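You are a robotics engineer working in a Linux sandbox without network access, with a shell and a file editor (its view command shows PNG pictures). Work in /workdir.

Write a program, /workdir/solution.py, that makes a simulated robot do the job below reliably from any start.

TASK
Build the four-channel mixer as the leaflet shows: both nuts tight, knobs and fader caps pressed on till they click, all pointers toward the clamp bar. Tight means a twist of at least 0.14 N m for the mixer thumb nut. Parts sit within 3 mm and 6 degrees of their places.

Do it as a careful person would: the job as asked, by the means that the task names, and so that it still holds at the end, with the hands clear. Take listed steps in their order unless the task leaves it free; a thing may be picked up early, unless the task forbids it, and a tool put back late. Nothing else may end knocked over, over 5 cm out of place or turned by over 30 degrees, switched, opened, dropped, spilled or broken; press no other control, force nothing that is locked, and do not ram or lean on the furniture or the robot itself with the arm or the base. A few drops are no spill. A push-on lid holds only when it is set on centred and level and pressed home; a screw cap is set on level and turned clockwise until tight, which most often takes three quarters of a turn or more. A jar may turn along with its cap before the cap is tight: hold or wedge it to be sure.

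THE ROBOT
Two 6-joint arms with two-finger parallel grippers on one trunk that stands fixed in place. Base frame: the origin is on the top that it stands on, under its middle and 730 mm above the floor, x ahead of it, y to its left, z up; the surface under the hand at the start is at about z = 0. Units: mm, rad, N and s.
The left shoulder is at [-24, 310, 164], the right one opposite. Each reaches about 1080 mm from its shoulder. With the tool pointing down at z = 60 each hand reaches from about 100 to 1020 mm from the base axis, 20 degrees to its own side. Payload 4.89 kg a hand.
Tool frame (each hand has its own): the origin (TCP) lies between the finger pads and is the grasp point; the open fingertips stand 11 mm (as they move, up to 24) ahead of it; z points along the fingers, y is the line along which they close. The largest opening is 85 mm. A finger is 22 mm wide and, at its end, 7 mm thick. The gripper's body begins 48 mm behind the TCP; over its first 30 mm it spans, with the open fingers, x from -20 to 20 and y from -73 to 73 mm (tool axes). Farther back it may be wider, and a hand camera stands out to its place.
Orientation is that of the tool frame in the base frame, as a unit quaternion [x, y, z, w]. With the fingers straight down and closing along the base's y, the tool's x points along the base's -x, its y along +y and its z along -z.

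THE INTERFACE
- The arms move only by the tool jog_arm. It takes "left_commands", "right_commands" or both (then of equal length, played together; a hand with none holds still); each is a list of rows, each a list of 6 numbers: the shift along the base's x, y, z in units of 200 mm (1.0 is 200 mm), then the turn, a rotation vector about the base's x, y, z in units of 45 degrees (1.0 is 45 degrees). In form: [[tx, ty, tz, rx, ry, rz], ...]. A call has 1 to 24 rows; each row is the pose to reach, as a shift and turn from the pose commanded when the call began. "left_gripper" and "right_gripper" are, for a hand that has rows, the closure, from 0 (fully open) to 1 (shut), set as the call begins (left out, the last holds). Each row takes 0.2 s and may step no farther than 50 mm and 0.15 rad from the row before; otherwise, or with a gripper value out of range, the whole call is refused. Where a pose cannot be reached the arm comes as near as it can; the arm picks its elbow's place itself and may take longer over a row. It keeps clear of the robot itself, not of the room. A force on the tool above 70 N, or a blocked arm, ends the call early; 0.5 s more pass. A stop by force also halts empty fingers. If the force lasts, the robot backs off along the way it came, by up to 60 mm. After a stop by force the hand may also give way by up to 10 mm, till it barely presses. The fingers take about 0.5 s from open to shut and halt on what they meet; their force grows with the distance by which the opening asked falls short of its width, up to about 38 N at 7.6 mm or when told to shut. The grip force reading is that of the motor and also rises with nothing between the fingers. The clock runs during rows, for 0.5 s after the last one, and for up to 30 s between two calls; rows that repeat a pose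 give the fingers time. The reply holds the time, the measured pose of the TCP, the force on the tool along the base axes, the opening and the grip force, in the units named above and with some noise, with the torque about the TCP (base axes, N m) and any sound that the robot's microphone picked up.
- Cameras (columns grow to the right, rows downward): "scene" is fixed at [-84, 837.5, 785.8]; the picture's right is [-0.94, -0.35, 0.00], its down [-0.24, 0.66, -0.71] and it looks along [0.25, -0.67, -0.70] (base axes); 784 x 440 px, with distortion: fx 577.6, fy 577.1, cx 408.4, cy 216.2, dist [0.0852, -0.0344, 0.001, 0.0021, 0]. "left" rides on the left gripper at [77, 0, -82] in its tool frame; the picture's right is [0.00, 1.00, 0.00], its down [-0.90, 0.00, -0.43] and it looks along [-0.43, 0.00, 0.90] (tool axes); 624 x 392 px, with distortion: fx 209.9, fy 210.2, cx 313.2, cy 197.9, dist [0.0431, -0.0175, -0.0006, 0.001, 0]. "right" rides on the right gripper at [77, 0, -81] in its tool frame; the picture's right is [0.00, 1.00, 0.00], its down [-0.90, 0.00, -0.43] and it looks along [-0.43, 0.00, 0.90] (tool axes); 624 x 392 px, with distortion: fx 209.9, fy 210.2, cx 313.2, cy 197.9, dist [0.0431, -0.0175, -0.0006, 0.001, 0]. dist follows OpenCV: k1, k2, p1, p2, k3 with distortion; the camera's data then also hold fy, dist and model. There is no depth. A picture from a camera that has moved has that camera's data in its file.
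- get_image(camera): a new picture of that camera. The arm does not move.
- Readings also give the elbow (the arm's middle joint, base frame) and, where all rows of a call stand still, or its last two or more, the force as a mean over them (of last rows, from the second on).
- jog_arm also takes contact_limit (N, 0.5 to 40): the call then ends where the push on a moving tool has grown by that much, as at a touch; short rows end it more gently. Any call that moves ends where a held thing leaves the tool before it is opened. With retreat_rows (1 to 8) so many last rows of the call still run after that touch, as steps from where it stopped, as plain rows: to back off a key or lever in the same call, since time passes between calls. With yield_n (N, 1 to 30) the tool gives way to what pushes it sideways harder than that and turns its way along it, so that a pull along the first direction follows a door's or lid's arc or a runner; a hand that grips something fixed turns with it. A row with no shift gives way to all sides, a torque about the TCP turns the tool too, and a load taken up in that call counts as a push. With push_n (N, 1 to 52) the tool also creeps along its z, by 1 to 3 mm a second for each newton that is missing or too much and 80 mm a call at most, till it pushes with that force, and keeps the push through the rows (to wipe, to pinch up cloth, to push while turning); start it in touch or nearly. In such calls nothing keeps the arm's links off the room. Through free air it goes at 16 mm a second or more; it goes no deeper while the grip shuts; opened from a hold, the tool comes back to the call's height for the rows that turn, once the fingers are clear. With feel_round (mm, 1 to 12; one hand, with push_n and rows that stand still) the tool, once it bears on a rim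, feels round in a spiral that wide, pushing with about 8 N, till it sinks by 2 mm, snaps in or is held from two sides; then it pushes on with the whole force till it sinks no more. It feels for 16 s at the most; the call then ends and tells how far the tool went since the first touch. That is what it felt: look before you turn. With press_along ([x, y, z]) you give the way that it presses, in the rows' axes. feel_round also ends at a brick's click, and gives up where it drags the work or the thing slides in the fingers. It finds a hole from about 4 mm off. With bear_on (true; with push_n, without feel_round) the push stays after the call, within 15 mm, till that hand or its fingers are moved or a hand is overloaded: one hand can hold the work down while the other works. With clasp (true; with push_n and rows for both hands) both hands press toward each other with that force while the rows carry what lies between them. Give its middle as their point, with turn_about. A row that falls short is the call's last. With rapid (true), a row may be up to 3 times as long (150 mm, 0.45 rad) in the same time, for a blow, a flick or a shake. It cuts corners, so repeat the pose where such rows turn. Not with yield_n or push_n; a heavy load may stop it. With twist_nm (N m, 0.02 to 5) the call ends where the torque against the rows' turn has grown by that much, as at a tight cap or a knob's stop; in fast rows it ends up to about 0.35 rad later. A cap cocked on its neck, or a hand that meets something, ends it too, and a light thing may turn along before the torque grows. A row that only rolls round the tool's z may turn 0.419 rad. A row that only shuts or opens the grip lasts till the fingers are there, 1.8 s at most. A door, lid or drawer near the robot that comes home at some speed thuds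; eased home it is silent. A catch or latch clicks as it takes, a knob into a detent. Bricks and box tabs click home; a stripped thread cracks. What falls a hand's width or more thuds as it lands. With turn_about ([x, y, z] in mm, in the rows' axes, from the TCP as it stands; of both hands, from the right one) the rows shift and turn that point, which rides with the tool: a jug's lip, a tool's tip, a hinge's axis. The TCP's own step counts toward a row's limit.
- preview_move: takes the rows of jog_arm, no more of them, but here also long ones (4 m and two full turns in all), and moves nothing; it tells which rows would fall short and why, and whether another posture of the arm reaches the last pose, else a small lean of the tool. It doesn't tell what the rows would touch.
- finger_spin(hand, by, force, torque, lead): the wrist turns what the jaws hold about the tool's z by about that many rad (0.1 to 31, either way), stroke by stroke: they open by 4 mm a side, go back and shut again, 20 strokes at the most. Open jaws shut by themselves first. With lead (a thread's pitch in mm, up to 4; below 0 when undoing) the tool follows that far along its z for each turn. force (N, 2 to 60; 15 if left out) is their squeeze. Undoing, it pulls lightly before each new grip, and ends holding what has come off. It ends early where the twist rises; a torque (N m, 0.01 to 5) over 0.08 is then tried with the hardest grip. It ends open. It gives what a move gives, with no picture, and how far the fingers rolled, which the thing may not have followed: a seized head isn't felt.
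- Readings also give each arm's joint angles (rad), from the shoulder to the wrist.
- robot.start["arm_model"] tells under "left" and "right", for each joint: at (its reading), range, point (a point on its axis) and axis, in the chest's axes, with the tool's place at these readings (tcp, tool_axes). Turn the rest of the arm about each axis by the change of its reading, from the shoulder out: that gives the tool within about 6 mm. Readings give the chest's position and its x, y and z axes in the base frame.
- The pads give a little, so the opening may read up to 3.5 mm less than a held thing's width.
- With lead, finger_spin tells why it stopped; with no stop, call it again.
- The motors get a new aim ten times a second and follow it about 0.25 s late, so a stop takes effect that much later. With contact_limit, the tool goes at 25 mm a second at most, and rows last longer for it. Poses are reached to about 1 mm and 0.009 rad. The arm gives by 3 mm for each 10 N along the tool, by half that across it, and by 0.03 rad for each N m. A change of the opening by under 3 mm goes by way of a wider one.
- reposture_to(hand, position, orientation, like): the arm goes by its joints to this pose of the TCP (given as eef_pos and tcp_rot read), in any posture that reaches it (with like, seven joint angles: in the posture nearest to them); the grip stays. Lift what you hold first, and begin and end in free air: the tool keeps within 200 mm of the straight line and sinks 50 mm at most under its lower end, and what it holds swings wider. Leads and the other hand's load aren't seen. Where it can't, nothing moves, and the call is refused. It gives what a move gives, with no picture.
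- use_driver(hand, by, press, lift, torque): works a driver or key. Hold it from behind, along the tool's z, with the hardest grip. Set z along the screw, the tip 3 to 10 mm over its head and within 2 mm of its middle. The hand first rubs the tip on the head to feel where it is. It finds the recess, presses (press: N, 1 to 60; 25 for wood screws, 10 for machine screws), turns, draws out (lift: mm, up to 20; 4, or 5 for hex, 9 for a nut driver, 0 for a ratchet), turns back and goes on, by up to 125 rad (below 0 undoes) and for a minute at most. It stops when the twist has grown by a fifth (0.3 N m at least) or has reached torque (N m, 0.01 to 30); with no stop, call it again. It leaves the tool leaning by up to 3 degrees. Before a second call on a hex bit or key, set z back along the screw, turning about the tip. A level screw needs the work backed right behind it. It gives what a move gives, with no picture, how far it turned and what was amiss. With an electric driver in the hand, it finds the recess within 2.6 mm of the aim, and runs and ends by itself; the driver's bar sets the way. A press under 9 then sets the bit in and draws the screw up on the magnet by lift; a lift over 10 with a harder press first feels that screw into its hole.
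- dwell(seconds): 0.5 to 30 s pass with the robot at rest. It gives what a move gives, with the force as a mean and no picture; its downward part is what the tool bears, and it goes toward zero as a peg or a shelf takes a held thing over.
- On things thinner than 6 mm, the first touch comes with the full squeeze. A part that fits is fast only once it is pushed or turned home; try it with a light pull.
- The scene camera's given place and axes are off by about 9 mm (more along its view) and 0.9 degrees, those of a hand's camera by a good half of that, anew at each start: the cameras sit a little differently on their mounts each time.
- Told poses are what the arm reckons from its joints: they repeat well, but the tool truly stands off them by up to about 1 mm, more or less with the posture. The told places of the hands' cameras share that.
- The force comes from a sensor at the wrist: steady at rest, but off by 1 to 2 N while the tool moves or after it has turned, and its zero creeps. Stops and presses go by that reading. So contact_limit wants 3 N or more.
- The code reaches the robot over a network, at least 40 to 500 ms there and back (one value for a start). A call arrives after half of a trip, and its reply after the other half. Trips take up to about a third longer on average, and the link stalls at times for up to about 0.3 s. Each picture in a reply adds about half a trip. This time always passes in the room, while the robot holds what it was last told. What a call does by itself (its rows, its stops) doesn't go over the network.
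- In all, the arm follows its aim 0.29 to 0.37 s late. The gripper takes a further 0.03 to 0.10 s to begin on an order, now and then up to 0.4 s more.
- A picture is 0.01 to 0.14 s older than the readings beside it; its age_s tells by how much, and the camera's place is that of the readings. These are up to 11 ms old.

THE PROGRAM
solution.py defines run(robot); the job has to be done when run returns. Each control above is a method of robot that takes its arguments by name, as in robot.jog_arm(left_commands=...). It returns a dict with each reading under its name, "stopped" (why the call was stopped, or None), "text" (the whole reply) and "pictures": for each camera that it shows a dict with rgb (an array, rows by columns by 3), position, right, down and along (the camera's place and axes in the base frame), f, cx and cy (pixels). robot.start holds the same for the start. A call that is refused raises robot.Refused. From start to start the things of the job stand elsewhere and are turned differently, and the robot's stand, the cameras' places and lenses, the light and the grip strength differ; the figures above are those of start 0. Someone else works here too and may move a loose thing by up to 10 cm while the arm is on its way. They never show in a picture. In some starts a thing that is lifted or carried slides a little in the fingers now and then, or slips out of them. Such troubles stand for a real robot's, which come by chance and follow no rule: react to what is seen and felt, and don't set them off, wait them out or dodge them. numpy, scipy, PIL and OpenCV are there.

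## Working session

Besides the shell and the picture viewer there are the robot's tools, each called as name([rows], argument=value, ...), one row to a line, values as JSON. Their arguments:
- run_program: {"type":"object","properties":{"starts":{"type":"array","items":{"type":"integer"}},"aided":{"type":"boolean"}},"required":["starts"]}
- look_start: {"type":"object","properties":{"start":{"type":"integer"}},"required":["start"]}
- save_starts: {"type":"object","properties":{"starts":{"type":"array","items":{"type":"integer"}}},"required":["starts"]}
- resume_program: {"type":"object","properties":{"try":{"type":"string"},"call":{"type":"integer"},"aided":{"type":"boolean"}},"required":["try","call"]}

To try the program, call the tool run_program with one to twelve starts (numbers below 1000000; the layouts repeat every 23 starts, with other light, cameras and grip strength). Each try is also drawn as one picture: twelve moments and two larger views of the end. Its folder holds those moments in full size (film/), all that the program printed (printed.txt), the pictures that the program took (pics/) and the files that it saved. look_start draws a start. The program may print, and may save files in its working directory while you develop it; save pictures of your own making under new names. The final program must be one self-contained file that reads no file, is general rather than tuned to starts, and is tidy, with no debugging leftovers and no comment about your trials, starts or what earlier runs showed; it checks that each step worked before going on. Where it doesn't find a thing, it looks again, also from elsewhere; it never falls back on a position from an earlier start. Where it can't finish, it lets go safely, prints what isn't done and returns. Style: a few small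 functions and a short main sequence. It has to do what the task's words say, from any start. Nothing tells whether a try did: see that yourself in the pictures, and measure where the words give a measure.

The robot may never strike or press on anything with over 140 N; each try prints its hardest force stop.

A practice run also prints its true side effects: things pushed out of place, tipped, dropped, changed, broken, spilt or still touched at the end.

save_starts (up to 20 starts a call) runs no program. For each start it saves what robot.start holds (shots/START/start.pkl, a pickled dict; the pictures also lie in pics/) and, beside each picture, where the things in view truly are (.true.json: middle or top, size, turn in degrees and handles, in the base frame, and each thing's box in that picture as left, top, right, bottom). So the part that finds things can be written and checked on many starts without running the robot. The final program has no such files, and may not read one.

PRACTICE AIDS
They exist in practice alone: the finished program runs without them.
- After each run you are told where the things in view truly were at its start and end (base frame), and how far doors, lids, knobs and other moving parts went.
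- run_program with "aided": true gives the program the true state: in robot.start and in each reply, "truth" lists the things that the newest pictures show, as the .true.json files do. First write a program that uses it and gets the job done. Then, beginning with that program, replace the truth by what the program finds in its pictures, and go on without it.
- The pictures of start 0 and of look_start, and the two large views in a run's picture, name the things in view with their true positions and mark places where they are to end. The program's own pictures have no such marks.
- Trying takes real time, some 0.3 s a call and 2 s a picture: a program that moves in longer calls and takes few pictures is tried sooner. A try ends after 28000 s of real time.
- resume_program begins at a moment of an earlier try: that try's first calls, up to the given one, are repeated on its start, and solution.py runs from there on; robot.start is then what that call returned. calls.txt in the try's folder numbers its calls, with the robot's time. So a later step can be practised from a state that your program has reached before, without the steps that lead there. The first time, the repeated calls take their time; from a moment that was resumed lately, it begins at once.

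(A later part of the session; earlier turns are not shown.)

```bash
cd /workdir && cat /sys/fs/cgroup/memory.max /sys/fs/cgroup/memory.peak /sys/fs/cgroup/memory.events 2>&1; free -m; dmesg 2>&1 | tail -5; ulimit -a | head -20; grep -n "STEP 2" runs/025_start18/log.txt; sed -n '/STEP 2/,/^99 PIC/p' runs/025_start18/log.txt | sed -E 's/head pan, tilt: \[[^]]*\]//' | cut -c1-240
```

```text
cat: /sys/fs/cgroup/memory.max: No such file or directory
cat: /sys/fs/cgroup/memory.peak: No such file or directory
cat: /sys/fs/cgroup/memory.events: No such file or directory
               total        used        free      shared  buff/cache   available
Mem:            3984         332        3589          13         291        3652
Swap:              0           0           0
bash: line 191: dmesg: command not found
real-time non-blocking time  (microseconds, -R) unlimited
core file size              (blocks, -c) 0
data seg size               (kbytes, -d) unlimited
scheduling priority                 (-e) 0
file size                   (blocks, -f) unlimited
pending signals                     (-i) 15872
max locked memory           (kbytes, -l) 8192
max memory size             (kbytes, -m) unlimited
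open files                          (-n) 20000
pipe size                (512 bytes, -p) 8
POSIX message queues         (bytes, -q) 819200
real-time priority                  (-r) 0
stack size                  (kbytes, -s) 8192
cpu time                   (seconds, -t) unlimited
max user processes                  (-u) 15872
virtual memory              (kbytes, -v) unlimited
file locks                          (-x) unlimited
112:=== STEP 2 green strip call 67 t 124.1
=== STEP 2 green strip call 67 t 124.1
   # plan green strip [243.3 425.4 43.0 y29 t0] s0.55 E(0.3 0.4 0.0 y0.0 T0) left w37 o49 c1.2 [251.1 429.8 58.5 y29 t30] -> [148.3 115.0 33.6 y-91 t0] (5s cpu)
68 132s l fetch>come_down>go g=49.0 n=8 [250.9 429.3 94.4 y29 t30] gap 49.1 F [1.8, 0.4, 0.4] Tz 0.04 
69 PIC left fetch>come_down
   # admit green strip [243.8 425.3 43.0 y29 t0] s0.67 E(0.8 0.3 0.0 y-0.1 T0) 
   # review green strip [243.3 425.4 43.0 y29 t0] s0.55 E(0.3 0.4 0.0 y0.0 T0) -> True missing [] 
70 135s l fetch>come_down n=1 [251.0 429.6 80.7 y29 t30] gap 49.1 F [1.6, 0.6, 1.0] Tz 0.04 
71 137s l fetch contact_limit=8 n=2 [250.9 429.4 59.0 y29 t30] gap 49.1 F [-0.1, 0.0, 0.3] Tz 0.01 
72 139s l fetch g=0.0 n=1 [251.0 429.4 59.1 y29 t30] gap 36.7 F [0.1, -0.2, 0.3] Tz 0.0 
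73 140s l fetch n=2 [250.3 430.1 94.2 y29 t30] gap 36.7 F [0.1, 0.4, -1.3] Tz 0.02 
   # fetch OK 
74 144s l set_down>go n=24 [220.8 337.5 184.7 y-5 t19] gap 0.0 F [-1.9, -0.9, -2.1] Tz -0.13 the left upper arm leant on something, up to 22 N | stopped in row 13 (left hand): the held thing left the tool; the commanded pose is now the meas
   # route NONE [221.0 337.5 184.7 y-5 t19] -> [221.0 337.5 170.0 y-5 t0] 
75 146s l find>go g=0.0 n=4 [320.4 263.7 199.3 y0 t15] gap 0.0 F [-1.7, -0.1, -0.5] Tz -0.06 
76 PIC left find
   # admit green strip [226.5 366.5 27.6 y-28 t84] s0.58 E(-0.2 0.5 -0.3 y0.0 T83) 
77 149s l study>go g=0.0 n=6 [329.0 382.0 108.4 y-60 t26] gap 0.0 F [-4.6, -4.0, -1.6] Tz 0.1 
78 PIC left study
   # admit green strip [227.1 365.7 27.6 y-28 t84] s0.53 E(0.4 -0.3 -0.3 y0.0 T83) 
   # review green strip [226.5 366.5 27.6 y-28 t84] s0.58 E(-0.2 0.5 -0.3 y0.0 T83) -> True missing [] 
79 155s l study>go g=0.0 n=11 [228.6 324.5 96.0 y30 t26] gap 0.0 F [-1.0, 0.8, -0.4] Tz -0.07 
80 PIC left study
   # admit green strip [227.2 365.8 27.6 y-28 t84] s0.52 E(0.5 -0.2 -0.3 y0.0 T83) 
   # review green strip [227.1 365.7 27.6 y-28 t84] s0.53 E(0.4 -0.3 -0.3 y0.0 T83) -> True missing [] 
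   # plan green strip [227.2 365.8 27.6 y-28 t84] s0.52 E(0.5 -0.2 -0.3 y0.0 T83) left w8 o20 c7.9 [190.1 411.7 46.6 y-121 t29] -> [148.3 115.0 33.6 y-91 t0] 
81 164s l fetch>come_down>go g=20.0 n=16 [196.4 411.9 88.7 y-121 t28] gap 20.0 F [-5.6, -4.2, -3.0] Tz -0.36 left hand out of reach, approached as far as the arm can: row 15 (row 15: the arm would meet the robot's body; short by 10.0 mm and
   # fetch FAILED 
   # plan green strip [227.2 365.8 27.6 y-28 t84] s0.52 E(0.5 -0.2 -0.3 y0.0 T83) left w8 o14 c7.7 [192.1 415.4 42.2 y-124 t42] -> [148.3 115.0 33.6 y-91 t0] 
82 166s l fetch>come_down>go g=14.0 n=2 [192.0 415.1 78.7 y-124 t42] gap 14.0 F [-5.6, -5.2, -2.4] Tz -0.34 
83 PIC left fetch>come_down
   # admit green strip [227.5 365.7 27.6 y-28 t84] s0.56 E(0.8 -0.4 -0.3 y0.0 T83) 
   # review green strip [227.2 365.8 27.6 y-28 t84] s0.52 E(0.5 -0.2 -0.3 y0.0 T83) -> True missing [] (3s cpu)
84 171s l fetch>come_down n=1 [191.5 414.7 63.9 y-124 t42] gap 14.0 F [-5.5, -4.9, -2.3] Tz -0.34 
85 172s l fetch contact_limit=8 n=2 [191.6 415.2 41.6 y-124 t42] gap 14.0 F [-0.4, 0.7, 0.2] Tz -0.03 
86 174s l fetch g=0.0 n=1 [191.8 415.3 41.8 y-124 t41] gap 11.1 F [0.3, 0.9, 1.2] Tz 0.08 
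87 175s l fetch g=14.0 n=2 [191.8 415.3 41.7 y-124 t42] gap 14.0 F [0.6, -0.4, 0.0] Tz -0.07 
88 176s l fetch n=2 [191.2 414.6 77.9 y-124 t42] gap 14.0 F [0.6, 0.0, -0.3] Tz -0.03 
   # fetch FAILED (3s cpu)
   # plan green strip [227.5 365.7 27.6 y-28 t84] s0.56 E(0.8 -0.4 -0.3 y0.0 T83) left w8 o20 c9.0 [190.3 411.5 46.6 y-121 t29] -> [148.3 115.0 33.6 y-91 t0] 
89 179s l fetch>come_down>go g=20.0 n=2 [190.6 412.4 81.2 y-122 t33] gap 20.0 F [-0.3, 0.9, -0.8] Tz 0.05 left hand out of reach, approached as far as the arm can: row 1 (row 1: the arm would meet the robot's body; short by 2.0 mm and 0.087
   # fetch FAILED 
   # plan green strip [227.5 365.7 27.6 y-28 t84] s0.56 E(0.8 -0.4 -0.3 y0.0 T83) left w8 o14 c9.1 [192.3 415.2 42.2 y-124 t42] -> [148.3 115.0 33.6 y-91 t0] 
90 182s l fetch>come_down>go g=14.0 n=2 [192.4 415.6 77.9 y-124 t42] gap 14.0 F [0.4, 0.3, 0.2] Tz 0.02 
91 PIC left fetch>come_down
   # admit green strip [227.5 365.4 27.6 y-28 t84] s0.50 E(-1.2 2.4 -0.3 y0.0 T83) 
   # review green strip [227.5 365.7 27.6 y-28 t84] s0.56 E(-1.2 2.6 -0.3 y0.0 T83) -> True missing [] 
92 186s l fetch>come_down n=1 [191.6 414.3 63.9 y-124 t42] gap 14.0 F [0.4, 0.0, -0.3] Tz -0.02 
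93 188s l fetch contact_limit=8 n=2 [191.6 414.2 42.0 y-124 t42] gap 14.0 F [-0.3, -0.1, 0.8] Tz 0.02 
94 189s l fetch g=0.0 n=1 [191.9 414.4 42.5 y-124 t42] gap 11.1 F [-0.5, 1.1, 1.8] Tz 0.07 
95 190s l fetch g=14.0 n=2 [192.0 414.3 42.5 y-124 t42] gap 14.0 F [0.1, -0.1, 0.2] Tz 0.01 
96 192s l fetch n=2 [191.7 414.1 78.1 y-124 t42] gap 14.0 F [0.1, -0.1, -0.3] Tz -0.02 
   # fetch FAILED 
   # plan green strip [227.5 365.4 27.6 y-28 t84] s0.50 E(-1.2 2.4 -0.3 y0.0 T83) left w8 o20 c10.3 [190.5 411.3 46.6 y-121 t29] -> [148.3 115.0 33.6 y-91 t0] 
97 195s l fetch>come_down>go g=20.0 n=2 [191.1 411.6 81.0 y-122 t33] gap 20.0 F [0.0, 0.7, -0.4] Tz 0.03 left hand out of reach, approached as far as the arm can: row 1 (row 1: the arm would meet the robot's body; short by 2.0 mm and 0.087 
   # fetch FAILED 
   # plan green strip [227.5 365.4 27.6 y-28 t84] s0.50 E(-1.2 2.4 -0.3 y0.0 T83) left w8 o14 c10.6 [192.4 415.0 42.2 y-124 t42] -> [148.3 115.0 33.6 y-91 t0] 
98 198s l fetch>come_down>go g=14.0 n=2 [191.8 414.7 77.6 y-124 t42] gap 14.0 F [-0.3, 0.0, 0.2] Tz 0.02 
99 PIC left fetch>come_down
```

View /workdir/runs/025_start18/film.png

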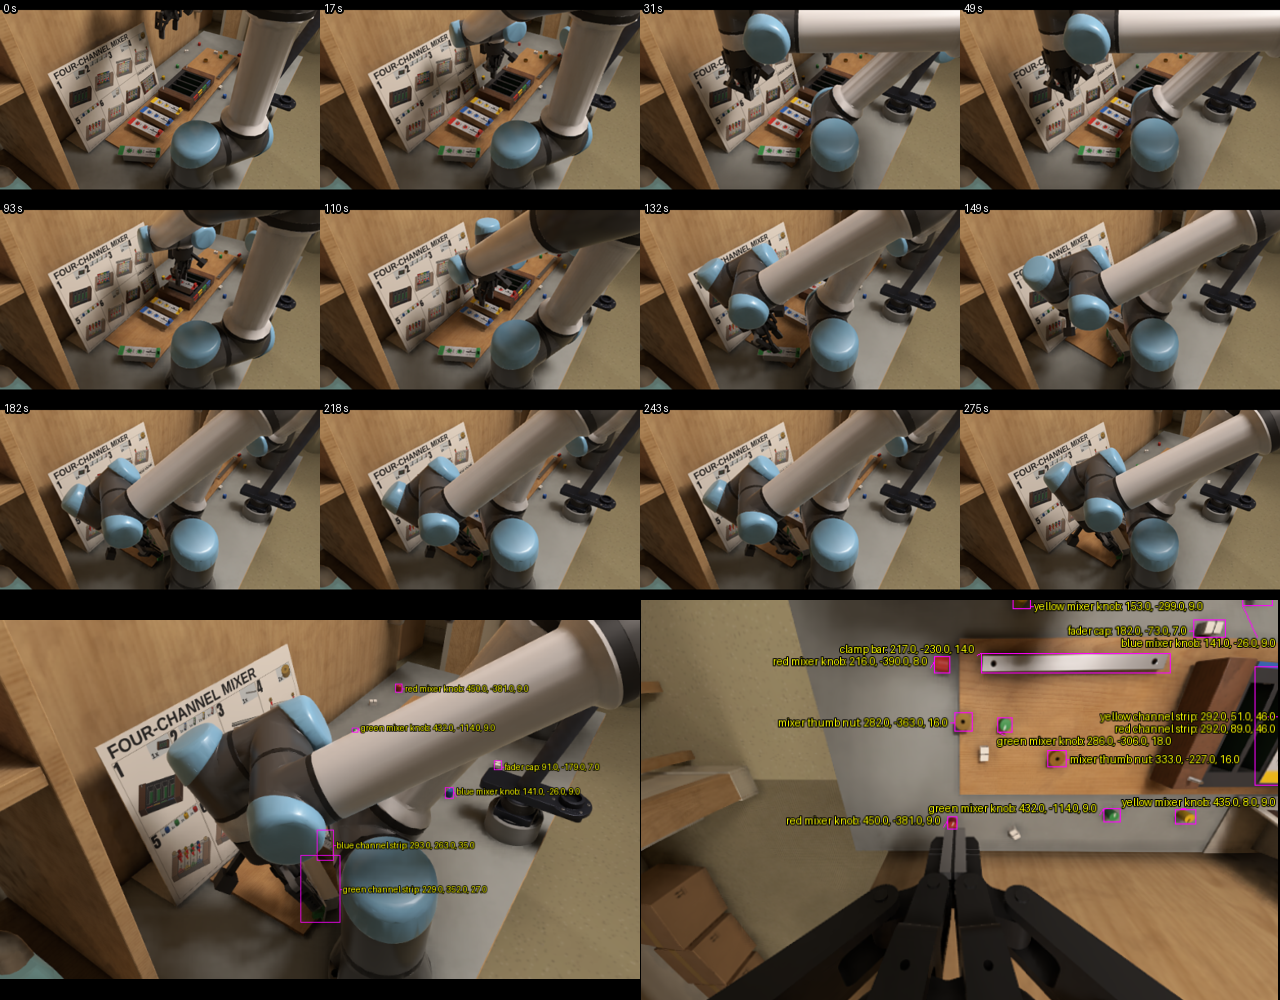

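```bash
cd /workdir && sed -n 640,662p runs/025_start5/log.txt | cut -c1-200; sed -n 687,720p runs/025_start5/log.txt | cut -c1-200; cat runs/02[0-5]*/log.txt | grep -oE "Tz -?[0-9.]+ .*" | sed -E 's/Tz -?[0-9.]+ //' | tr '|' '\n' | sed -E 's/-?[0-9.]+/N/g; s/^ +//; s/ +$//' | cut -c1-110 | sort | uniq -c | sort -rn | head -40
```

```text
390 PIC right study
   # admit blue knob [413.0 -231.2 7.8 y163 t90] s0.55 E(-1.0 -0.2 -0.2 y0.0 T88) 
   # review blue knob [413.3 -231.3 7.8 y163 t90] s0.50 E(-0.7 -0.3 -0.2 y0.0 T88) -> True missing [] 
   # plan blue knob [413.0 -231.2 7.8 y163 t90] s0.55 E(-1.0 -0.2 -0.2 y0.0 T88) right w15.2 o27.2 c0.6 [416.0 -230.9 30.8 y6 t0] -> [318.8 -211.4 17.0 y128 t90] (5s cpu)
391 926s r fetch>come_down>go g=27.2 n=5 [416.7 -231.1 66.7 y6 t0] gap 26.6 F [-0.5, 0.9, -0.4] Tz 0.01 
392 PIC right fetch>come_down
   # admit blue knob [413.0 -231.3 7.8 y163 t90] s0.55 E(-1.0 -0.3 -0.2 y0.0 T88) 
   # review blue knob [413.0 -231.2 7.8 y163 t90] s0.55 E(-1.0 -0.2 -0.2 y0.0 T88) -> True missing [] 
393 929s r fetch>come_down n=1 [415.7 -231.3 52.4 y5 t0] gap 26.6 F [-0.1, 1.1, -0.1] Tz 0.01 
394 931s r fetch contact_limit=8 n=2 [415.4 -231.2 30.8 y5 t0] gap 26.6 F [0.2, -0.2, -0.2] Tz 0.0 
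395 932s r fetch g=0.0 n=1 [415.6 -230.9 29.8 y5 t0] gap 15.1 F [0.1, 0.1, -0.3] Tz -0.01 
396 934s r fetch n=2 [415.1 -231.5 66.2 y5 t0] gap 15.1 F [0.0, -0.1, -0.7] Tz -0.02 
   # fetch OK 
397 936s r set_down>go n=6 [320.9 -213.0 59.1 y-30 t0] gap 15.1 F [0.3, -0.9, -0.7] Tz -0.04 
398 PIC right set_down
   # measure_hold True [ 1.27 -0.2  22.94] [5.6 0.  0.8] [319.8 -213.0 36.2 y121 t90] E(0.8 -1.0 -0.8 y0.0 T89) 
399 938s r set_down>go n=2 [319.3 -213.1 59.9 y-29 t6] gap 15.1 F [1.1, -1.1, -0.2] Tz -0.02 
400 940s r set_down contact_limit=4 n=2 [318.6 -213.0 38.6 y-29 t5] gap 15.1 F [0.1, 0.3, 0.2] Tz 0.02 
401 942s r set_down>let_go g=27.1 n=2 [318.5 -213.0 38.6 y-29 t5] gap 27.4 F [-0.2, 0.1, 0.3] Tz 0.01 
402 943s r set_down>let_go n=2 [318.5 -213.0 74.7 y-29 t6] gap 27.4 F [0.2, -0.3, -0.5] Tz 0.0 
403 946s r study>go g=0.0 n=8 [361.6 -324.6 69.3 y-120 t26] gap 0.0 F [-0.9, -1.7, -0.5] Tz -0.2 
404 PIC right study
   # admit blue knob [318.9 -210.7 17.0 y-97 t90] s0.55 E(-0.1 -1.7 0.0 y0.0 T90) 
419 PIC right study
   # admit blue knob [268.8 -219.1 16.8 y-99 t90] s0.61 E(-0.2 -1.1 -0.2 y0.0 T90) 
   # review blue knob [269.0 -218.8 16.8 y-99 t90] s0.57 E(-0.0 -0.8 -0.2 y0.0 T90) -> True missing [] 
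   # plan blue knob [268.8 -219.1 16.8 y-99 t90] s0.61 E(-0.2 -1.1 -0.2 y0.0 T90) right w15.2 o27.2 c2.6 [264.7 -202.3 38.3 y104 t45] -> [314.8 -213.2 17.5 y-90 t0] 
420 985s r fetch>come_down>go g=27.2 n=8 [264.3 -201.9 75.2 y104 t45] gap 26.6 F [-3.7, -0.9, -1.6] Tz 0.28 stops so far: 1, the hardest at 70 N
421 PIC right fetch>come_down
   # admit blue knob [268.9 -218.6 16.8 y-99 t90] s0.53 E(-0.1 -0.6 -0.2 y0.0 T90) 
   # review blue knob [268.8 -219.1 16.8 y-99 t90] s0.61 E(-0.2 -1.1 -0.2 y0.0 T90) -> True missing [] 
422 987s r fetch>come_down n=1 [265.2 -202.6 59.5 y104 t45] gap 26.6 F [-3.5, -0.6, -1.3] Tz 0.27 stops so far: 1, the hardest at 70 N
423 989s r fetch contact_limit=8 n=2 [264.5 -202.4 38.2 y104 t45] gap 26.6 F [0.2, -0.2, 0.3] Tz -0.01 stops so far: 1, the hardest at 70 N
424 991s r fetch g=0.0 n=1 [264.4 -202.4 38.4 y104 t45] gap 15.1 F [-0.4, 0.1, 0.7] Tz 0.02 stops so far: 1, the hardest at 70 N
425 992s r fetch n=2 [265.2 -202.3 74.2 y104 t45] gap 15.1 F [0.0, -0.1, -0.4] Tz -0.01 stops so far: 1, the hardest at 70 N
   # fetch OK 
426 996s r set_down>go n=14 [323.5 -233.6 54.8 y113 t45] gap 15.1 F [4.1, -0.4, 2.1] Tz 0.43 stops so far: 1, the hardest at 70 N
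427 PIC right set_down
   # measure_hold True [ 1.43 -0.08 18.17] [ 1.3  6.1 -0.6] [318.8 -223.0 40.9 y-90 t7] E(2.8 -10.0 1.9 y-4.3 T2) 
428 998s r set_down>go n=2 [319.9 -224.5 49.9 y113 t52] gap 15.1 F [4.6, -0.5, 1.9] Tz 0.53 stops so far: 1, the hardest at 70 N
429 1000s r set_down contact_limit=4 n=2 [320.5 -224.9 32.5 y113 t52] gap 15.1 F [0.3, 0.0, 1.6] Tz -0.03 stops so far: 1, the hardest at 70 N | stopped in row 2 (right hand): the force on the tool ch
430 1002s r set_down>let_go g=27.1 n=2 [320.5 -224.9 32.5 y113 t51] gap 26.6 F [-0.1, 0.5, 0.1] Tz 0.01 stops so far: 1, the hardest at 70 N
431 1003s r set_down>let_go n=2 [320.3 -225.0 68.7 y112 t51] gap 26.6 F [0.0, 0.2, -0.7] Tz -0.01 stops so far: 1, the hardest at 70 N
   # plan blue knob [314.8 -213.2 17.5 y-90 t0] s1.00 E(-1.2 -0.2 -21.5 y-4.0 T2) right w15.2 o27.2 c0.4 [314.8 -213.2 40.5 y112 t0] -> place 
432 1005s r fetch>come_down>go g=27.2 n=4 [314.6 -213.9 76.6 y112 t0] gap 26.6 F [-2.6, 0.6, -1.1] Tz -0.04 stops so far: 1, the hardest at 70 N
433 PIC right fetch>come_down
   # admit blue knob [310.8 -202.9 17.5 y-84 t0] s0.68 E(-0.2 0.1 -0.5 y0.5 T0) 
   # review blue knob [314.8 -213.2 17.5 y-90 t0] s1.00 E(3.8 -10.2 -0.5 y-5.0 T0) -> True missing [] 
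   # fetch FAILED 
   # plan blue knob [310.8 -202.9 17.5 y-84 t0] s0.68 E(-0.2 0.1 -0.5 y0.5 T0) right w15.2 o27.2 c0.3 [310.8 -202.9 40.4 y118 t0] -> place 
434 1008s r fetch>come_down>go g=27.2 n=2 [310.6 -202.2 76.1 y118 t0] gap 26.6 F [-2.7, 0.4, -1.1] Tz -0.06 stops so far: 1, the hardest at 70 N
435 PIC right fetch>come_down
   # admit blue knob [310.8 -203.1 17.5 y-85 t0] s0.70 E(-0.2 -0.1 -0.5 y0.2 T0) 
   # review blue knob [310.8 -202.9 17.5 y-84 t0] s0.68 E(-0.2 0.1 -0.5 y0.5 T0) -> True missing [] 
436 1010s r fetch>come_down n=1 [311.2 -202.8 62.7 y118 t0] gap 26.6 F [-2.8, 0.9, -0.6] Tz -0.04 stops so far: 1, the hardest at 70 N
437 1012s r fetch contact_limit=8 n=2 [310.8 -202.9 40.4 y118 t0] gap 26.6 F [0.5, -0.1, 0.0] Tz 0.01 stops so far: 1, the hardest at 70 N
438 1014s r fetch g=0.0 n=1 [310.9 -202.9 40.6 y118 t0] gap 15.1 F [0.2, 0.2, 0.4] Tz 0.0 stops so far: 1, the hardest at 70 N
   4792 
   1905 head pan, tilt: [N, N]
    370 stopped in row N (right hand): the force on the tool changed by as much as was asked; the commanded pose now l
    216 heard: snap
    139 stops so far: N, the hardest at N N
    105 stopped in row N (left hand): the force on the tool changed by as much as was asked; the commanded pose now li
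     96 strokes: N
     96 fingers rolled: N
     69 the right tool went since the first touch: [N, N, N]
     68 stopped in row N (right hand): it sank and bears again, or is held from two sides; the commanded pose is now t
     66 stopped: the twist at the wrist rose to the torque asked for
     23 the left tool went since the first touch: [N, N, N]
     15 stopped in row N (left hand): it sank and bears again, or is held from two sides; the commanded pose is now th
      6 stopped in row N (left hand): the held thing left the tool; the commanded pose is now the measured one
      5 stopped in row N (right hand): the held thing left the tool; the commanded pose is now the measured one
      5 left hand out of reach, approached as far as the arm can: row N (row N: the arm would meet the robot's body; s
      2 the left upper arm leant on something, up to N N
      2 stopped in row N (right hand): the force on the tool passed its limit at N N (the readings are from after the 
      1 right hand out of reach, approached as far as the arm can: row N (row N: the arm would meet the robot's body; 
      1 heard: thud
```

```bash
cd /workdir && f(){ sed -n "$2,$3p" runs/$1/log.txt | sed -E 's/head pan, tilt: \[[^]]*\]//' | grep -vE "PIC|# review|come_down" | cut -c1-200; echo; }; f 025_start15 150 275; f 025_start16 120 235
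```

```text
90 177s l fetch contact_limit=8 n=2 [153.0 161.3 51.4 y-82 t0] gap 49.3 F [-0.4, 0.2, 0.2] Tz 0.0 
91 179s l fetch g=0.0 n=1 [153.1 161.3 51.6 y-82 t0] gap 37.2 F [-0.3, 0.3, -0.1] Tz -0.01 
92 180s l fetch n=2 [152.9 161.1 87.7 y-82 t0] gap 37.2 F [0.2, -0.1, -1.5] Tz -0.05 
   # fetch OK 
93 185s l line_up>go n=17 [292.1 13.7 115.0 y-0 t0] gap 37.2 F [-2.3, 2.3, 1.7] Tz 0.01 
   # measure_hold True [-0.85 -0.02 17.89] [ 0.   0.  -0.2] [293.7 14.1 97.0 y0 t0] E(1.6 0.1 -0.0 y0.1 T0) 
   # follow_case True 294.1 32.6 -0.23 
95 187s l line_up n=1 [292.0 13.5 110.3 y-1 t0] gap 36.7 F [-3.0, 2.2, 1.3] Tz 0.02 
   # line_up [293.2 13.6 71.9 y-0 t0] 
96 188s l lay_in>lower contact_limit=4 n=2 [293.5 12.6 100.4 y-1 t0] gap 36.7 F [0.3, 0.1, -1.2] Tz -0.01 stopped in row 2 (left hand): the force on the tool changed by as much as was asked; the comma
97 190s l lay_in>lower push_n=9 n=5 [292.7 12.8 89.6 y-0 t0] gap 36.7 F [0.2, -0.1, -1.0] Tz 0.0 
98 197s l lay_in>lower push_n=9 feel_round=3 n=5 [291.8 12.3 76.8 y0 t1] gap 36.7 F [0.0, -0.2, 0.0] Tz 0.01 the left tool went since the first touch: [-1.1, -0.3, 0.1] | stopped in row 5 (left hand):
   # lay_in OK 
99 198s l inspect>let_go g=42.7 n=2 [291.8 12.3 76.7 y0 t1] gap 43.1 F [0.1, 0.0, -0.6] Tz 0.0 
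100 199s l inspect>let_go n=2 [291.6 12.7 112.5 y0 t1] gap 43.1 F [0.3, 0.2, -0.6] Tz 0.01 
   # follow_case True 293.7 32.5 -0.29 
   # seen_at_place green strip [293.2 12.8 55.0 y-0 t0] s0.76 E(1.2 -0.2 1.0 y-0.1 T0) PLACE E(1.6 0.5 0.0 y-0.3 T0) 
   # build_in OK 
=== STEP 3 blue strip call 101 t 199.3
   # plan blue strip [314.9 259.3 43.0 y177 t0] s0.75 E(-0.1 0.3 -0.0 y-0.2 T0) left w37 o49 c0.5 [314.9 259.3 60.9 y-3 t0] -> place 
   # admit blue strip [315.7 259.4 43.0 y177 t0] s0.76 E(0.7 0.4 0.0 y-0.2 T0) 
105 207s l fetch contact_limit=8 n=2 [315.7 258.7 60.8 y-3 t0] gap 49.3 F [-0.1, -0.2, 0.2] Tz 0.0 
106 208s l fetch g=0.0 n=1 [315.7 258.8 61.0 y-3 t0] gap 36.7 F [-0.5, 0.5, 0.2] Tz 0.0 
107 209s l fetch n=2 [315.2 258.9 97.2 y-3 t0] gap 36.7 F [0.1, -0.2, -1.0] Tz -0.02 
   # fetch OK 
108 214s l line_up>go n=24 [303.0 91.9 176.2 y-107 t0] gap 0.0 F [2.7, -2.9, -2.0] Tz -0.03 stopped in row 16 (left hand): the held thing left the tool; the commanded pose is now the measured one
   # line_up FAILED 
   # build_in FAILED 
109 216s l find>go g=0.0 n=2 [302.6 92.1 169.9 y-107 t0] gap 0.0 F [3.3, -2.9, -2.3] Tz -0.04 
   # admit blue strip [326.0 96.0 87.0 y64 t35] s0.69 E(0.8 -0.1 -2.6 y0.0 T34) 
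111 220s l study>go g=0.0 n=4 [398.7 6.0 108.8 y-120 t26] gap 0.0 F [3.7, -4.1, -2.6] Tz 0.15 
   # admit blue strip [325.7 96.9 89.9 y64 t35] s0.67 E(0.6 0.9 0.3 y0.0 T34) 
113 226s l study>go g=0.0 n=9 [212.4 115.7 113.6 y-120 t26] gap 0.0 F [4.1, -3.2, -2.3] Tz 0.25 
   # admit blue strip [325.7 96.8 90.0 y64 t35] s0.64 E(0.6 0.7 0.4 y0.0 T34) 
   # plan blue strip [325.7 96.8 90.0 y64 t35] s0.64 E(0.6 0.7 0.4 y0.0 T34) left w37 o49 c1.3 [329.7 84.9 102.7 y-125 t44] -> [303.1 261.0 43.2 y61 t0] (7s cpu)
   # admit blue strip [325.6 96.9 89.8 y64 t35] s0.67 E(0.5 0.9 0.2 y0.0 T34) 
118 244s l fetch contact_limit=8 n=2 [328.7 84.0 102.2 y-125 t45] gap 48.8 F [-0.3, -0.3, 0.0] Tz -0.06 
119 246s l fetch g=0.0 n=1 [328.8 83.9 102.4 y-125 t45] gap 36.7 F [0.0, -0.2, 0.0] Tz -0.04 
120 248s l fetch contact_limit=12.375 n=2 [328.6 84.1 138.6 y-125 t45] gap 36.7 F [-0.1, -0.2, -1.0] Tz -0.01 
   # fetch OK 
121 250s l set_down>go n=8 [297.9 251.9 78.4 y-119 t30] gap 36.7 F [0.0, 1.2, -0.5] Tz -0.01 
   # measure_hold True [-2.61 -0.09 23.28] [ 0.  -3.5  0.4] [303.0 260.8 57.3 y60 t3] E(-0.2 0.3 -0.6 y-0.5 T2) 
123 252s l set_down>go n=2 [296.7 251.4 83.2 y-119 t33] gap 36.7 F [0.7, 1.0, -0.7] Tz 0.05 
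124 254s l set_down contact_limit=4 n=2 [297.0 251.8 64.3 y-119 t34] gap 36.7 F [-0.5, -0.1, -0.7] Tz -0.05 stopped in row 2 (left hand): the force on the tool changed by as much as was asked; the com
125 256s l set_down>let_go g=48.7 n=2 [297.4 250.7 64.4 y-119 t34] gap 49.3 F [-0.6, 0.0, 0.4] Tz -0.08 
126 257s l set_down>let_go n=2 [297.3 251.6 100.3 y-119 t34] gap 49.3 F [-0.4, 0.2, 0.1] Tz -0.06 
   # plan blue strip [303.1 261.0 43.2 y61 t0] s1.00 E(0.1 1.0 -14.8 y-0.3 T2) left w37 o49 c0.4 [303.1 261.0 61.0 y-119 t0] -> place 
   # admit blue strip [302.8 260.5 43.0 y60 t0] s0.72 E(-0.2 -0.5 -0.0 y-0.5 T0) 
130 262s l fetch contact_limit=8 n=2 [301.2 260.5 60.8 y-119 t0] gap 49.3 F [0.3, 0.2, 0.2] Tz 0.01 
131 264s l fetch g=0.0 n=1 [301.3 260.4 61.2 y-119 t0] gap 37.2 F [-0.3, 0.0, 0.3] Tz -0.01 
132 266s l fetch n=2 [302.1 260.3 96.8 y-119 t0] gap 37.2 F [0.1, 0.0, -0.8] Tz -0.01 
   # fetch OK 
133 268s l line_up>go n=12 [299.9 70.9 171.6 y-164 t0] gap 0.0 F [0.2, 0.0, -0.9] Tz -0.01 stopped in row 8 (left hand): the held thing left the tool; the commanded pose is now the measured one
   # line_up FAILED 
   # build_in FAILED 
134 270s l find>go g=0.0 n=2 [299.6 72.3 169.6 y-163 t0] gap 0.0 F [0.4, -0.5, -0.2] Tz -0.01 
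136 274s l find>go g=0.0 n=11 [189.0 110.0 189.8 y-0 t15] gap 0.0 F [-3.6, 2.4, 2.4] Tz 0.11 
138 278s l find>go>go g=0.0 n=8 [329.7 431.6 249.7 y0 t0] gap 0.0 F [-3.9, 3.2, 2.0] Tz 0.04 
139 280s r find>go g=0.0 n=8 [429.3 -37.8 190.1 y0 t0] gap 0.0 F [0.1, 0.1, -0.7] Tz 0.0 
   # admit blue strip [292.3 199.1 27.6 y-4 t84] s0.53 E(-0.1 0.0 -0.3 y0.0 T83) 
141 286s r study>go g=0.0 n=6 [355.4 151.0 110.1 y60 t26] gap 0.0 F [2.3, -0.8, 0.4] Tz 0.12 
   # admit blue strip [292.0 199.9 25.4 y-4 t83] s0.53 E(-0.5 0.8 -2.6 y0.0 T83) 
143 293s r study>go>go g=0.0 n=11 [330.2 -368.9 249.8 y-0 t0] gap 0.0 F [0.3, 0.0, -0.3] Tz -0.01 
144 295s l study>go g=0.0 n=6 [368.6 292.4 76.7 y0 t26] gap 0.0 F [-4.1, 3.3, 2.0] Tz 0.3 
   # admit blue strip [292.4 199.8 25.4 y-3 t83] s0.48 E(-0.1 0.7 -2.5 y0.0 T83) 
   # plan blue strip [292.4 199.8 25.4 y-3 t83] s0.48 E(-0.1 0.7 -2.5 y0.0 T83) left w8 o20 c4.2 [230.1 182.9 46.3 y-94 t23] -> [324.0 251.7 43.2 y100 t0] 
   # admit blue strip [292.7 198.5 26.7 y-3 t84] s0.47 E(0.2 -0.6 -1.2 y0.0 T83) 
149 308s l fetch contact_limit=8 n=2 [230.3 180.9 46.5 y-94 t24] gap 20.0 F [0.0, 0.5, 0.6] Tz 0.0 
150 309s l fetch g=0.0 n=1 [230.3 180.8 46.6 y-93 t24] gap 7.9 F [0.1, 0.3, 0.5] Tz -0.02 
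151 310s l fetch n=2 [230.0 181.2 82.8 y-93 t24] gap 7.9 F [0.3, 0.0, -1.1] Tz -0.03 
   # fetch OK 
152 316s l set_down>go n=24 [316.0 188.6 85.9 y10 t60] gap 7.9 F [-3.4, 6.3, 2.0] Tz -0.74 
153 317s l set_down>go n=1 [316.0 188.5 85.9 y10 t60] gap 7.9 F [-3.6, 6.8, 2.0] Tz -0.81 
   # measure_hold True [10.83 62.19 27.49] [ 0.  -0.   0.1] [324.7 253.5 63.2 y99 t0] E(2.7 1.6 0.2 y0.5 T1) 
155 320s l set_down contact_limit=4 n=2 [316.2 188.2 66.6 y10 t60] gap 7.9 F [-0.2, -0.4, -0.2] Tz 0.04 stopped in row 2 (left hand): the force on the tool changed by as much as was asked; the command
156 321s l set_down>let_go g=19.9 n=2 [316.2 188.2 66.6 y10 t60] gap 20.0 F [-0.1, 0.0, 0.1] Tz 0.01 
157 322s l set_down>let_go n=2 [316.2 188.1 103.0 y10 t60] gap 20.0 F [-0.2, -0.2, -0.3] Tz 0.01 
   # plan blue strip [324.7 253.5 43.2 y99 t0] s1.00 E(2.7 1.6 -19.8 y0.5 T1) left w37 o49 c0.6 [324.7 253.5 61.1 y99 t0] -> place 
   # admit blue strip [323.1 253.4 43.2 y99 t0] s0.78 E(1.1 1.4 0.2 y0.3 T0) 
161 330s l fetch contact_limit=8 n=2 [322.6 252.6 61.1 y99 t0] gap 49.3 F [0.1, 0.2, 0.2] Tz 0.03 
162 332s l fetch g=0.0 n=1 [322.5 252.7 61.2 y99 t0] gap 36.7 F [0.2, 0.2, -0.1] Tz 0.0 
163 340s l fetch n=2 [322.4 252.7 97.3 y99 t0] gap 36.7 F [-0.1, -0.5, -1.5] Tz -0.01 
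   # fetch OK (10s cpu)
164 345s l line_up>go n=17 [293.1 -24.6 114.6 y-0 t0] gap 36.7 F [2.8, -3.0, -3.5] Tz -0.01 
   # measure_hold True [ 0.03 -0.05 17.89] [-0.  -0.   0.1] [293.6 -24.4 96.4 y-0 t0] E(0.6 0.6 0.4 y-0.4 T0) 
   # follow_case True 293.7 32.5 -0.34 
166 347s l line_up n=1 [293.0 -25.0 110.5 y-0 t0] gap 36.7 F [3.3, -3.1, -3.5] Tz -0.02 
   # line_up [293.4 -24.4 71.9 y-0 t0] 

   # admit green strip [312.9 431.5 18.6 y-180 t84] s0.61 E(-0.1 -0.4 -0.3 y0.0 T83) 
73 148s l fetch contact_limit=8 n=2 [331.4 413.0 36.2 y0 t6] gap 46.3 F [-0.1, 0.1, 0.1] Tz 0.0 
74 150s l fetch g=0.0 n=1 [331.4 412.9 36.2 y0 t6] gap 34.1 F [0.0, 0.1, -0.2] Tz 0.0 
75 152s l fetch n=2 [331.0 412.7 72.1 y0 t6] gap 34.1 F [0.0, 0.0, -1.3] Tz 0.0 
   # fetch OK 
76 157s l set_down>go n=17 [116.4 81.0 56.4 y-85 t6] gap 34.1 F [0.2, 5.5, -4.3] Tz -0.11 
   # measure_hold True [13.81 16.56 27.37] [-0.2 -5.9 -0.5] [134.4 96.3 30.9 y90 t83] E(0.5 -4.5 -8.1 y0.0 T83) 
78 159s l set_down>go n=2 [116.2 82.5 61.4 y-85 t9] gap 34.1 F [0.0, 5.9, -4.5] Tz -0.12 
79 161s l set_down contact_limit=4 n=2 [116.4 82.7 41.2 y-85 t8] gap 34.1 F [-0.1, 0.3, 0.0] Tz 0.01 stopped in row 2 (left hand): the force on the tool changed by as much as was asked; the commanded 
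80 163s l set_down>let_go g=46.1 n=2 [116.4 82.7 41.2 y-85 t8] gap 46.0 F [-0.1, 0.4, 0.1] Tz -0.01 
81 164s l set_down>let_go n=2 [116.2 82.6 77.3 y-85 t8] gap 46.0 F [-0.1, -0.1, -0.6] Tz 0.0 
82 167s l study>go g=0.0 n=5 [199.9 19.4 99.7 y-120 t25] gap 0.0 F [-0.1, 0.8, -0.6] Tz 0.04 
   # admit green strip [134.8 103.7 18.6 y95 t84] s0.63 E(-1.1 -1.0 -0.3 y0.0 T83) 
84 173s l study>go g=0.0 n=10 [107.6 89.1 99.0 y-0 t26] gap 0.0 F [1.0, -6.7, 3.9] Tz 0.37 
   # admit green strip [135.0 103.7 18.6 y95 t84] s0.60 E(-0.9 -1.0 -0.3 y0.0 T83) 
   # plan green strip [135.0 103.7 18.6 y95 t84] s0.60 E(-0.9 -1.0 -0.3 y0.0 T83) left w8 o20 c4.3 [161.6 45.0 39.4 y-175 t24] -> [135.9 126.2 33.7 y-82 t0] 
   # admit green strip [134.8 103.8 18.6 y95 t84] s0.63 E(-1.1 -1.0 -0.3 y0.0 T83) 
89 186s l fetch contact_limit=8 n=2 [161.7 45.0 39.5 y-174 t23] gap 20.0 F [0.2, 0.2, 0.0] Tz 0.01 
90 188s l fetch g=0.0 n=1 [161.6 45.1 39.5 y-175 t23] gap 8.1 F [0.0, 0.7, 0.3] Tz 0.0 
91 189s l fetch n=2 [162.1 45.7 75.0 y-175 t23] gap 8.1 F [0.5, 0.0, -1.0] Tz -0.01 
   # fetch OK 
92 195s l set_down>go n=24 [149.6 168.8 76.5 y-19 t55] gap 8.1 F [-2.4, -5.3, 3.1] Tz -0.5 
93 197s l set_down>go n=5 [147.1 188.8 76.9 y7 t60] gap 8.1 F [-2.4, -6.9, 4.0] Tz -0.71 
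   # measure_hold True [-10.97 -62.62  27.49] [-0.  0.  0.] [136.2 124.2 54.0 y-83 t0] E(-0.8 -0.8 -1.0 y0.3 T1) 
95 200s l set_down contact_limit=4 n=2 [146.5 188.9 56.7 y8 t60] gap 8.1 F [-0.2, 0.6, 1.4] Tz 0.1 stopped in row 2 (left hand): the force on the tool changed by as much as was asked; the commanded po
96 201s l set_down>let_go g=20.1 n=2 [147.4 189.1 56.6 y8 t60] gap 20.3 F [-0.1, 0.5, 0.3] Tz 0.07 
97 203s l set_down>let_go n=2 [146.6 189.0 92.3 y8 t60] gap 20.3 F [-0.2, 0.3, -0.2] Tz 0.04 
   # plan green strip [136.2 124.2 33.7 y-83 t0] s1.00 E(-0.8 -0.8 -21.3 y0.3 T1) left w37 o49 c0.6 [136.2 124.2 51.6 y-83 t0] -> place 
   # admit green strip [135.7 124.1 33.7 y-82 t0] s0.78 E(-0.3 -0.9 -0.3 y-0.4 T0) 
101 210s l fetch contact_limit=8 n=2 [136.4 125.0 51.7 y-82 t0] gap 49.1 F [0.0, 0.3, -0.1] Tz 0.0 
102 212s l fetch g=0.0 n=1 [136.4 125.0 51.8 y-82 t0] gap 36.9 F [0.2, 0.3, 0.2] Tz 0.0 
103 214s l fetch n=2 [136.2 125.0 87.1 y-82 t0] gap 36.9 F [-0.3, 0.4, -1.6] Tz -0.02 
   # fetch OK 
104 216s l line_up>go n=17 [146.3 114.0 156.7 y-77 t0] gap 0.0 F [-0.4, 0.7, -0.1] Tz -0.02 heard: thud | stopped in row 6 (left hand): the held thing left the tool; the commanded pose is now the meas
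   # line_up FAILED 
   # build_in FAILED 
105 218s l find>go g=0.0 n=2 [145.0 116.2 170.3 y-78 t0] gap 0.0 F [-0.1, 0.1, -0.5] Tz -0.02 
   # admit green strip [176.5 139.5 18.6 y-95 t84] s0.61 E(-0.4 0.1 -0.3 y0.0 T83) 
107 222s l study>go g=0.0 n=7 [215.2 87.0 103.3 y-150 t26] gap 0.0 F [0.0, 1.6, -1.3] Tz 0.07 
   # admit green strip [176.1 139.0 18.6 y-95 t84] s0.63 E(-0.9 -0.3 -0.3 y0.0 T83) 
109 228s l study>go g=0.0 n=9 [110.8 58.4 98.8 y-60 t26] gap 0.0 F [1.4, -2.0, 0.8] Tz 0.05 
   # admit green strip [176.2 139.0 18.6 y-95 t84] s0.60 E(-0.7 -0.4 -0.3 y0.0 T83) 
   # plan green strip [176.2 139.0 18.6 y-95 t84] s0.60 E(-0.7 -0.4 -0.3 y0.0 T83) left w8 o20 c4.4 [199.4 198.3 41.4 y-5 t9] -> [153.3 110.1 18.5 y-82 t84] (5s cpu)
   # admit green strip [176.2 139.1 18.6 y-95 t84] s0.58 E(-0.7 -0.3 -0.3 y0.0 T83) 
114 243s l fetch contact_limit=8 n=2 [200.3 198.5 42.0 y-5 t9] gap 20.0 F [0.0, -0.3, -0.3] Tz -0.03 
115 244s l fetch g=0.0 n=1 [200.3 198.5 42.0 y-5 t9] gap 8.1 F [0.0, -0.5, -0.2] Tz -0.01 
116 246s l fetch n=2 [200.3 198.8 77.8 y-5 t9] gap 8.1 F [0.1, -0.2, -1.1] Tz -0.03 
   # fetch OK 
117 247s l set_down>go n=3 [164.0 173.2 61.4 y7 t9] gap 8.1 F [0.2, -0.7, -0.3] Tz -0.02 
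   # measure_hold True [ 13.75 -62.29  26.83] [0.  0.  0.6] [154.0 109.1 37.2 y-83 t84] E(1.1 -0.9 -0.6 y0.0 T83) 
119 250s l set_down contact_limit=4 n=2 [164.4 173.3 42.2 y8 t9] gap 8.1 F [-0.3, 0.0, 0.9] Tz 0.0 
120 251s l set_down>let_go g=20.1 n=2 [164.5 173.2 40.9 y8 t9] gap 20.3 F [0.1, -0.6, 0.3] Tz 0.0 
121 252s l set_down>let_go n=2 [164.3 173.4 77.3 y8 t9] gap 20.3 F [0.1, -0.1, -0.2] Tz -0.01 
122 256s l study>go g=0.0 n=7 [249.9 166.3 53.6 y90 t26] gap 0.0 F [-0.7, -4.6, 2.9] Tz -0.17 
   # admit green strip [152.7 109.3 18.5 y-82 t84] s0.68 E(-1.2 -0.7 -0.4 y0.0 T83) 
124 261s l study>go g=0.0 n=6 [87.9 190.5 99.2 y60 t26] gap 0.0 F [1.9, -4.3, 2.0] Tz 0.3 
   # admit green strip [152.9 109.3 18.5 y-82 t84] s0.61 E(-1.0 -0.7 -0.4 y0.0 T83) 
   # plan green strip [152.9 109.3 18.5 y-82 t84] s0.61 E(-1.0 -0.7 -0.4 y0.0 T83) left w8 o20 c4.1 [165.5 172.6 39.3 y8 t24] -> [135.9 126.2 33.7 y-82 t0] 
   # admit green strip [153.2 109.3 18.5 y-82 t84] s0.54 E(-0.7 -0.8 -0.4 y0.0 T83) 
129 273s l fetch contact_limit=8 n=2 [166.3 172.4 40.0 y7 t24] gap 20.0 F [0.2, -0.3, 0.2] Tz -0.02 
130 274s l fetch g=0.0 n=1 [166.3 172.4 40.0 y7 t24] gap 8.1 F [0.1, -0.8, 0.3] Tz -0.03 
131 276s l fetch n=2 [166.1 172.4 75.4 y7 t24] gap 8.1 F [0.0, -0.3, -1.2] Tz -0.03 
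   # fetch OK 
132 280s l set_down>go n=14 [110.0 184.6 77.2 y8 t60] gap 8.1 F [3.6, -2.1, -0.6] Tz 0.27 
   # measure_hold True [  9.52 -62.16  29.35] [ 0.  -0.   0.4] [138.8 125.7 54.3 y-82 t0] E(1.8 -0.3 0.3 y-0.2 T1) 
134 282s l set_down contact_limit=4 n=2 [110.4 184.1 56.9 y8 t60] gap 8.1 F [-0.2, 0.4, 1.2] Tz -0.05 stopped in row 2 (left hand): the force on the tool changed by as much as was asked; the commanded
135 284s l set_down>let_go g=20.1 n=2 [110.4 184.1 56.9 y8 t60] gap 20.3 F [-0.2, 0.5, 0.1] Tz -0.07 
136 285s l set_down>let_go n=2 [110.3 184.5 93.2 y8 t60] gap 20.3 F [0.0, 0.1, -0.6] Tz -0.03 
   # plan green strip [138.8 125.7 33.7 y-82 t0] s1.00 E(1.8 -0.3 -20.3 y-0.2 T1) left w37 o49 c0.6 [138.9 125.7 51.6 y-82 t0] -> place 
   # admit green strip [137.2 124.4 33.7 y-82 t0] s0.77 E(-0.8 -0.6 -0.3 y-0.1 T0) 
140 293s l fetch contact_limit=8 n=2 [138.1 124.8 51.5 y-82 t0] gap 49.1 F [-0.2, 0.2, -0.2] Tz -0.01 
141 295s l fetch g=0.0 n=1 [138.0 124.9 51.5 y-82 t0] gap 36.9 F [-0.1, -0.2, -0.1] Tz 0.01 
142 296s l fetch n=2 [137.8 124.7 87.7 y-82 t0] gap 36.9 F [-0.1, -0.1, -1.7] Tz 0.0 
   # fetch OK 
143 301s l line_up>go n=17 [292.9 -37.7 114.4 y-0 t0] gap 36.9 F [-0.1, -5.2, 2.7] Tz 0.04 
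```

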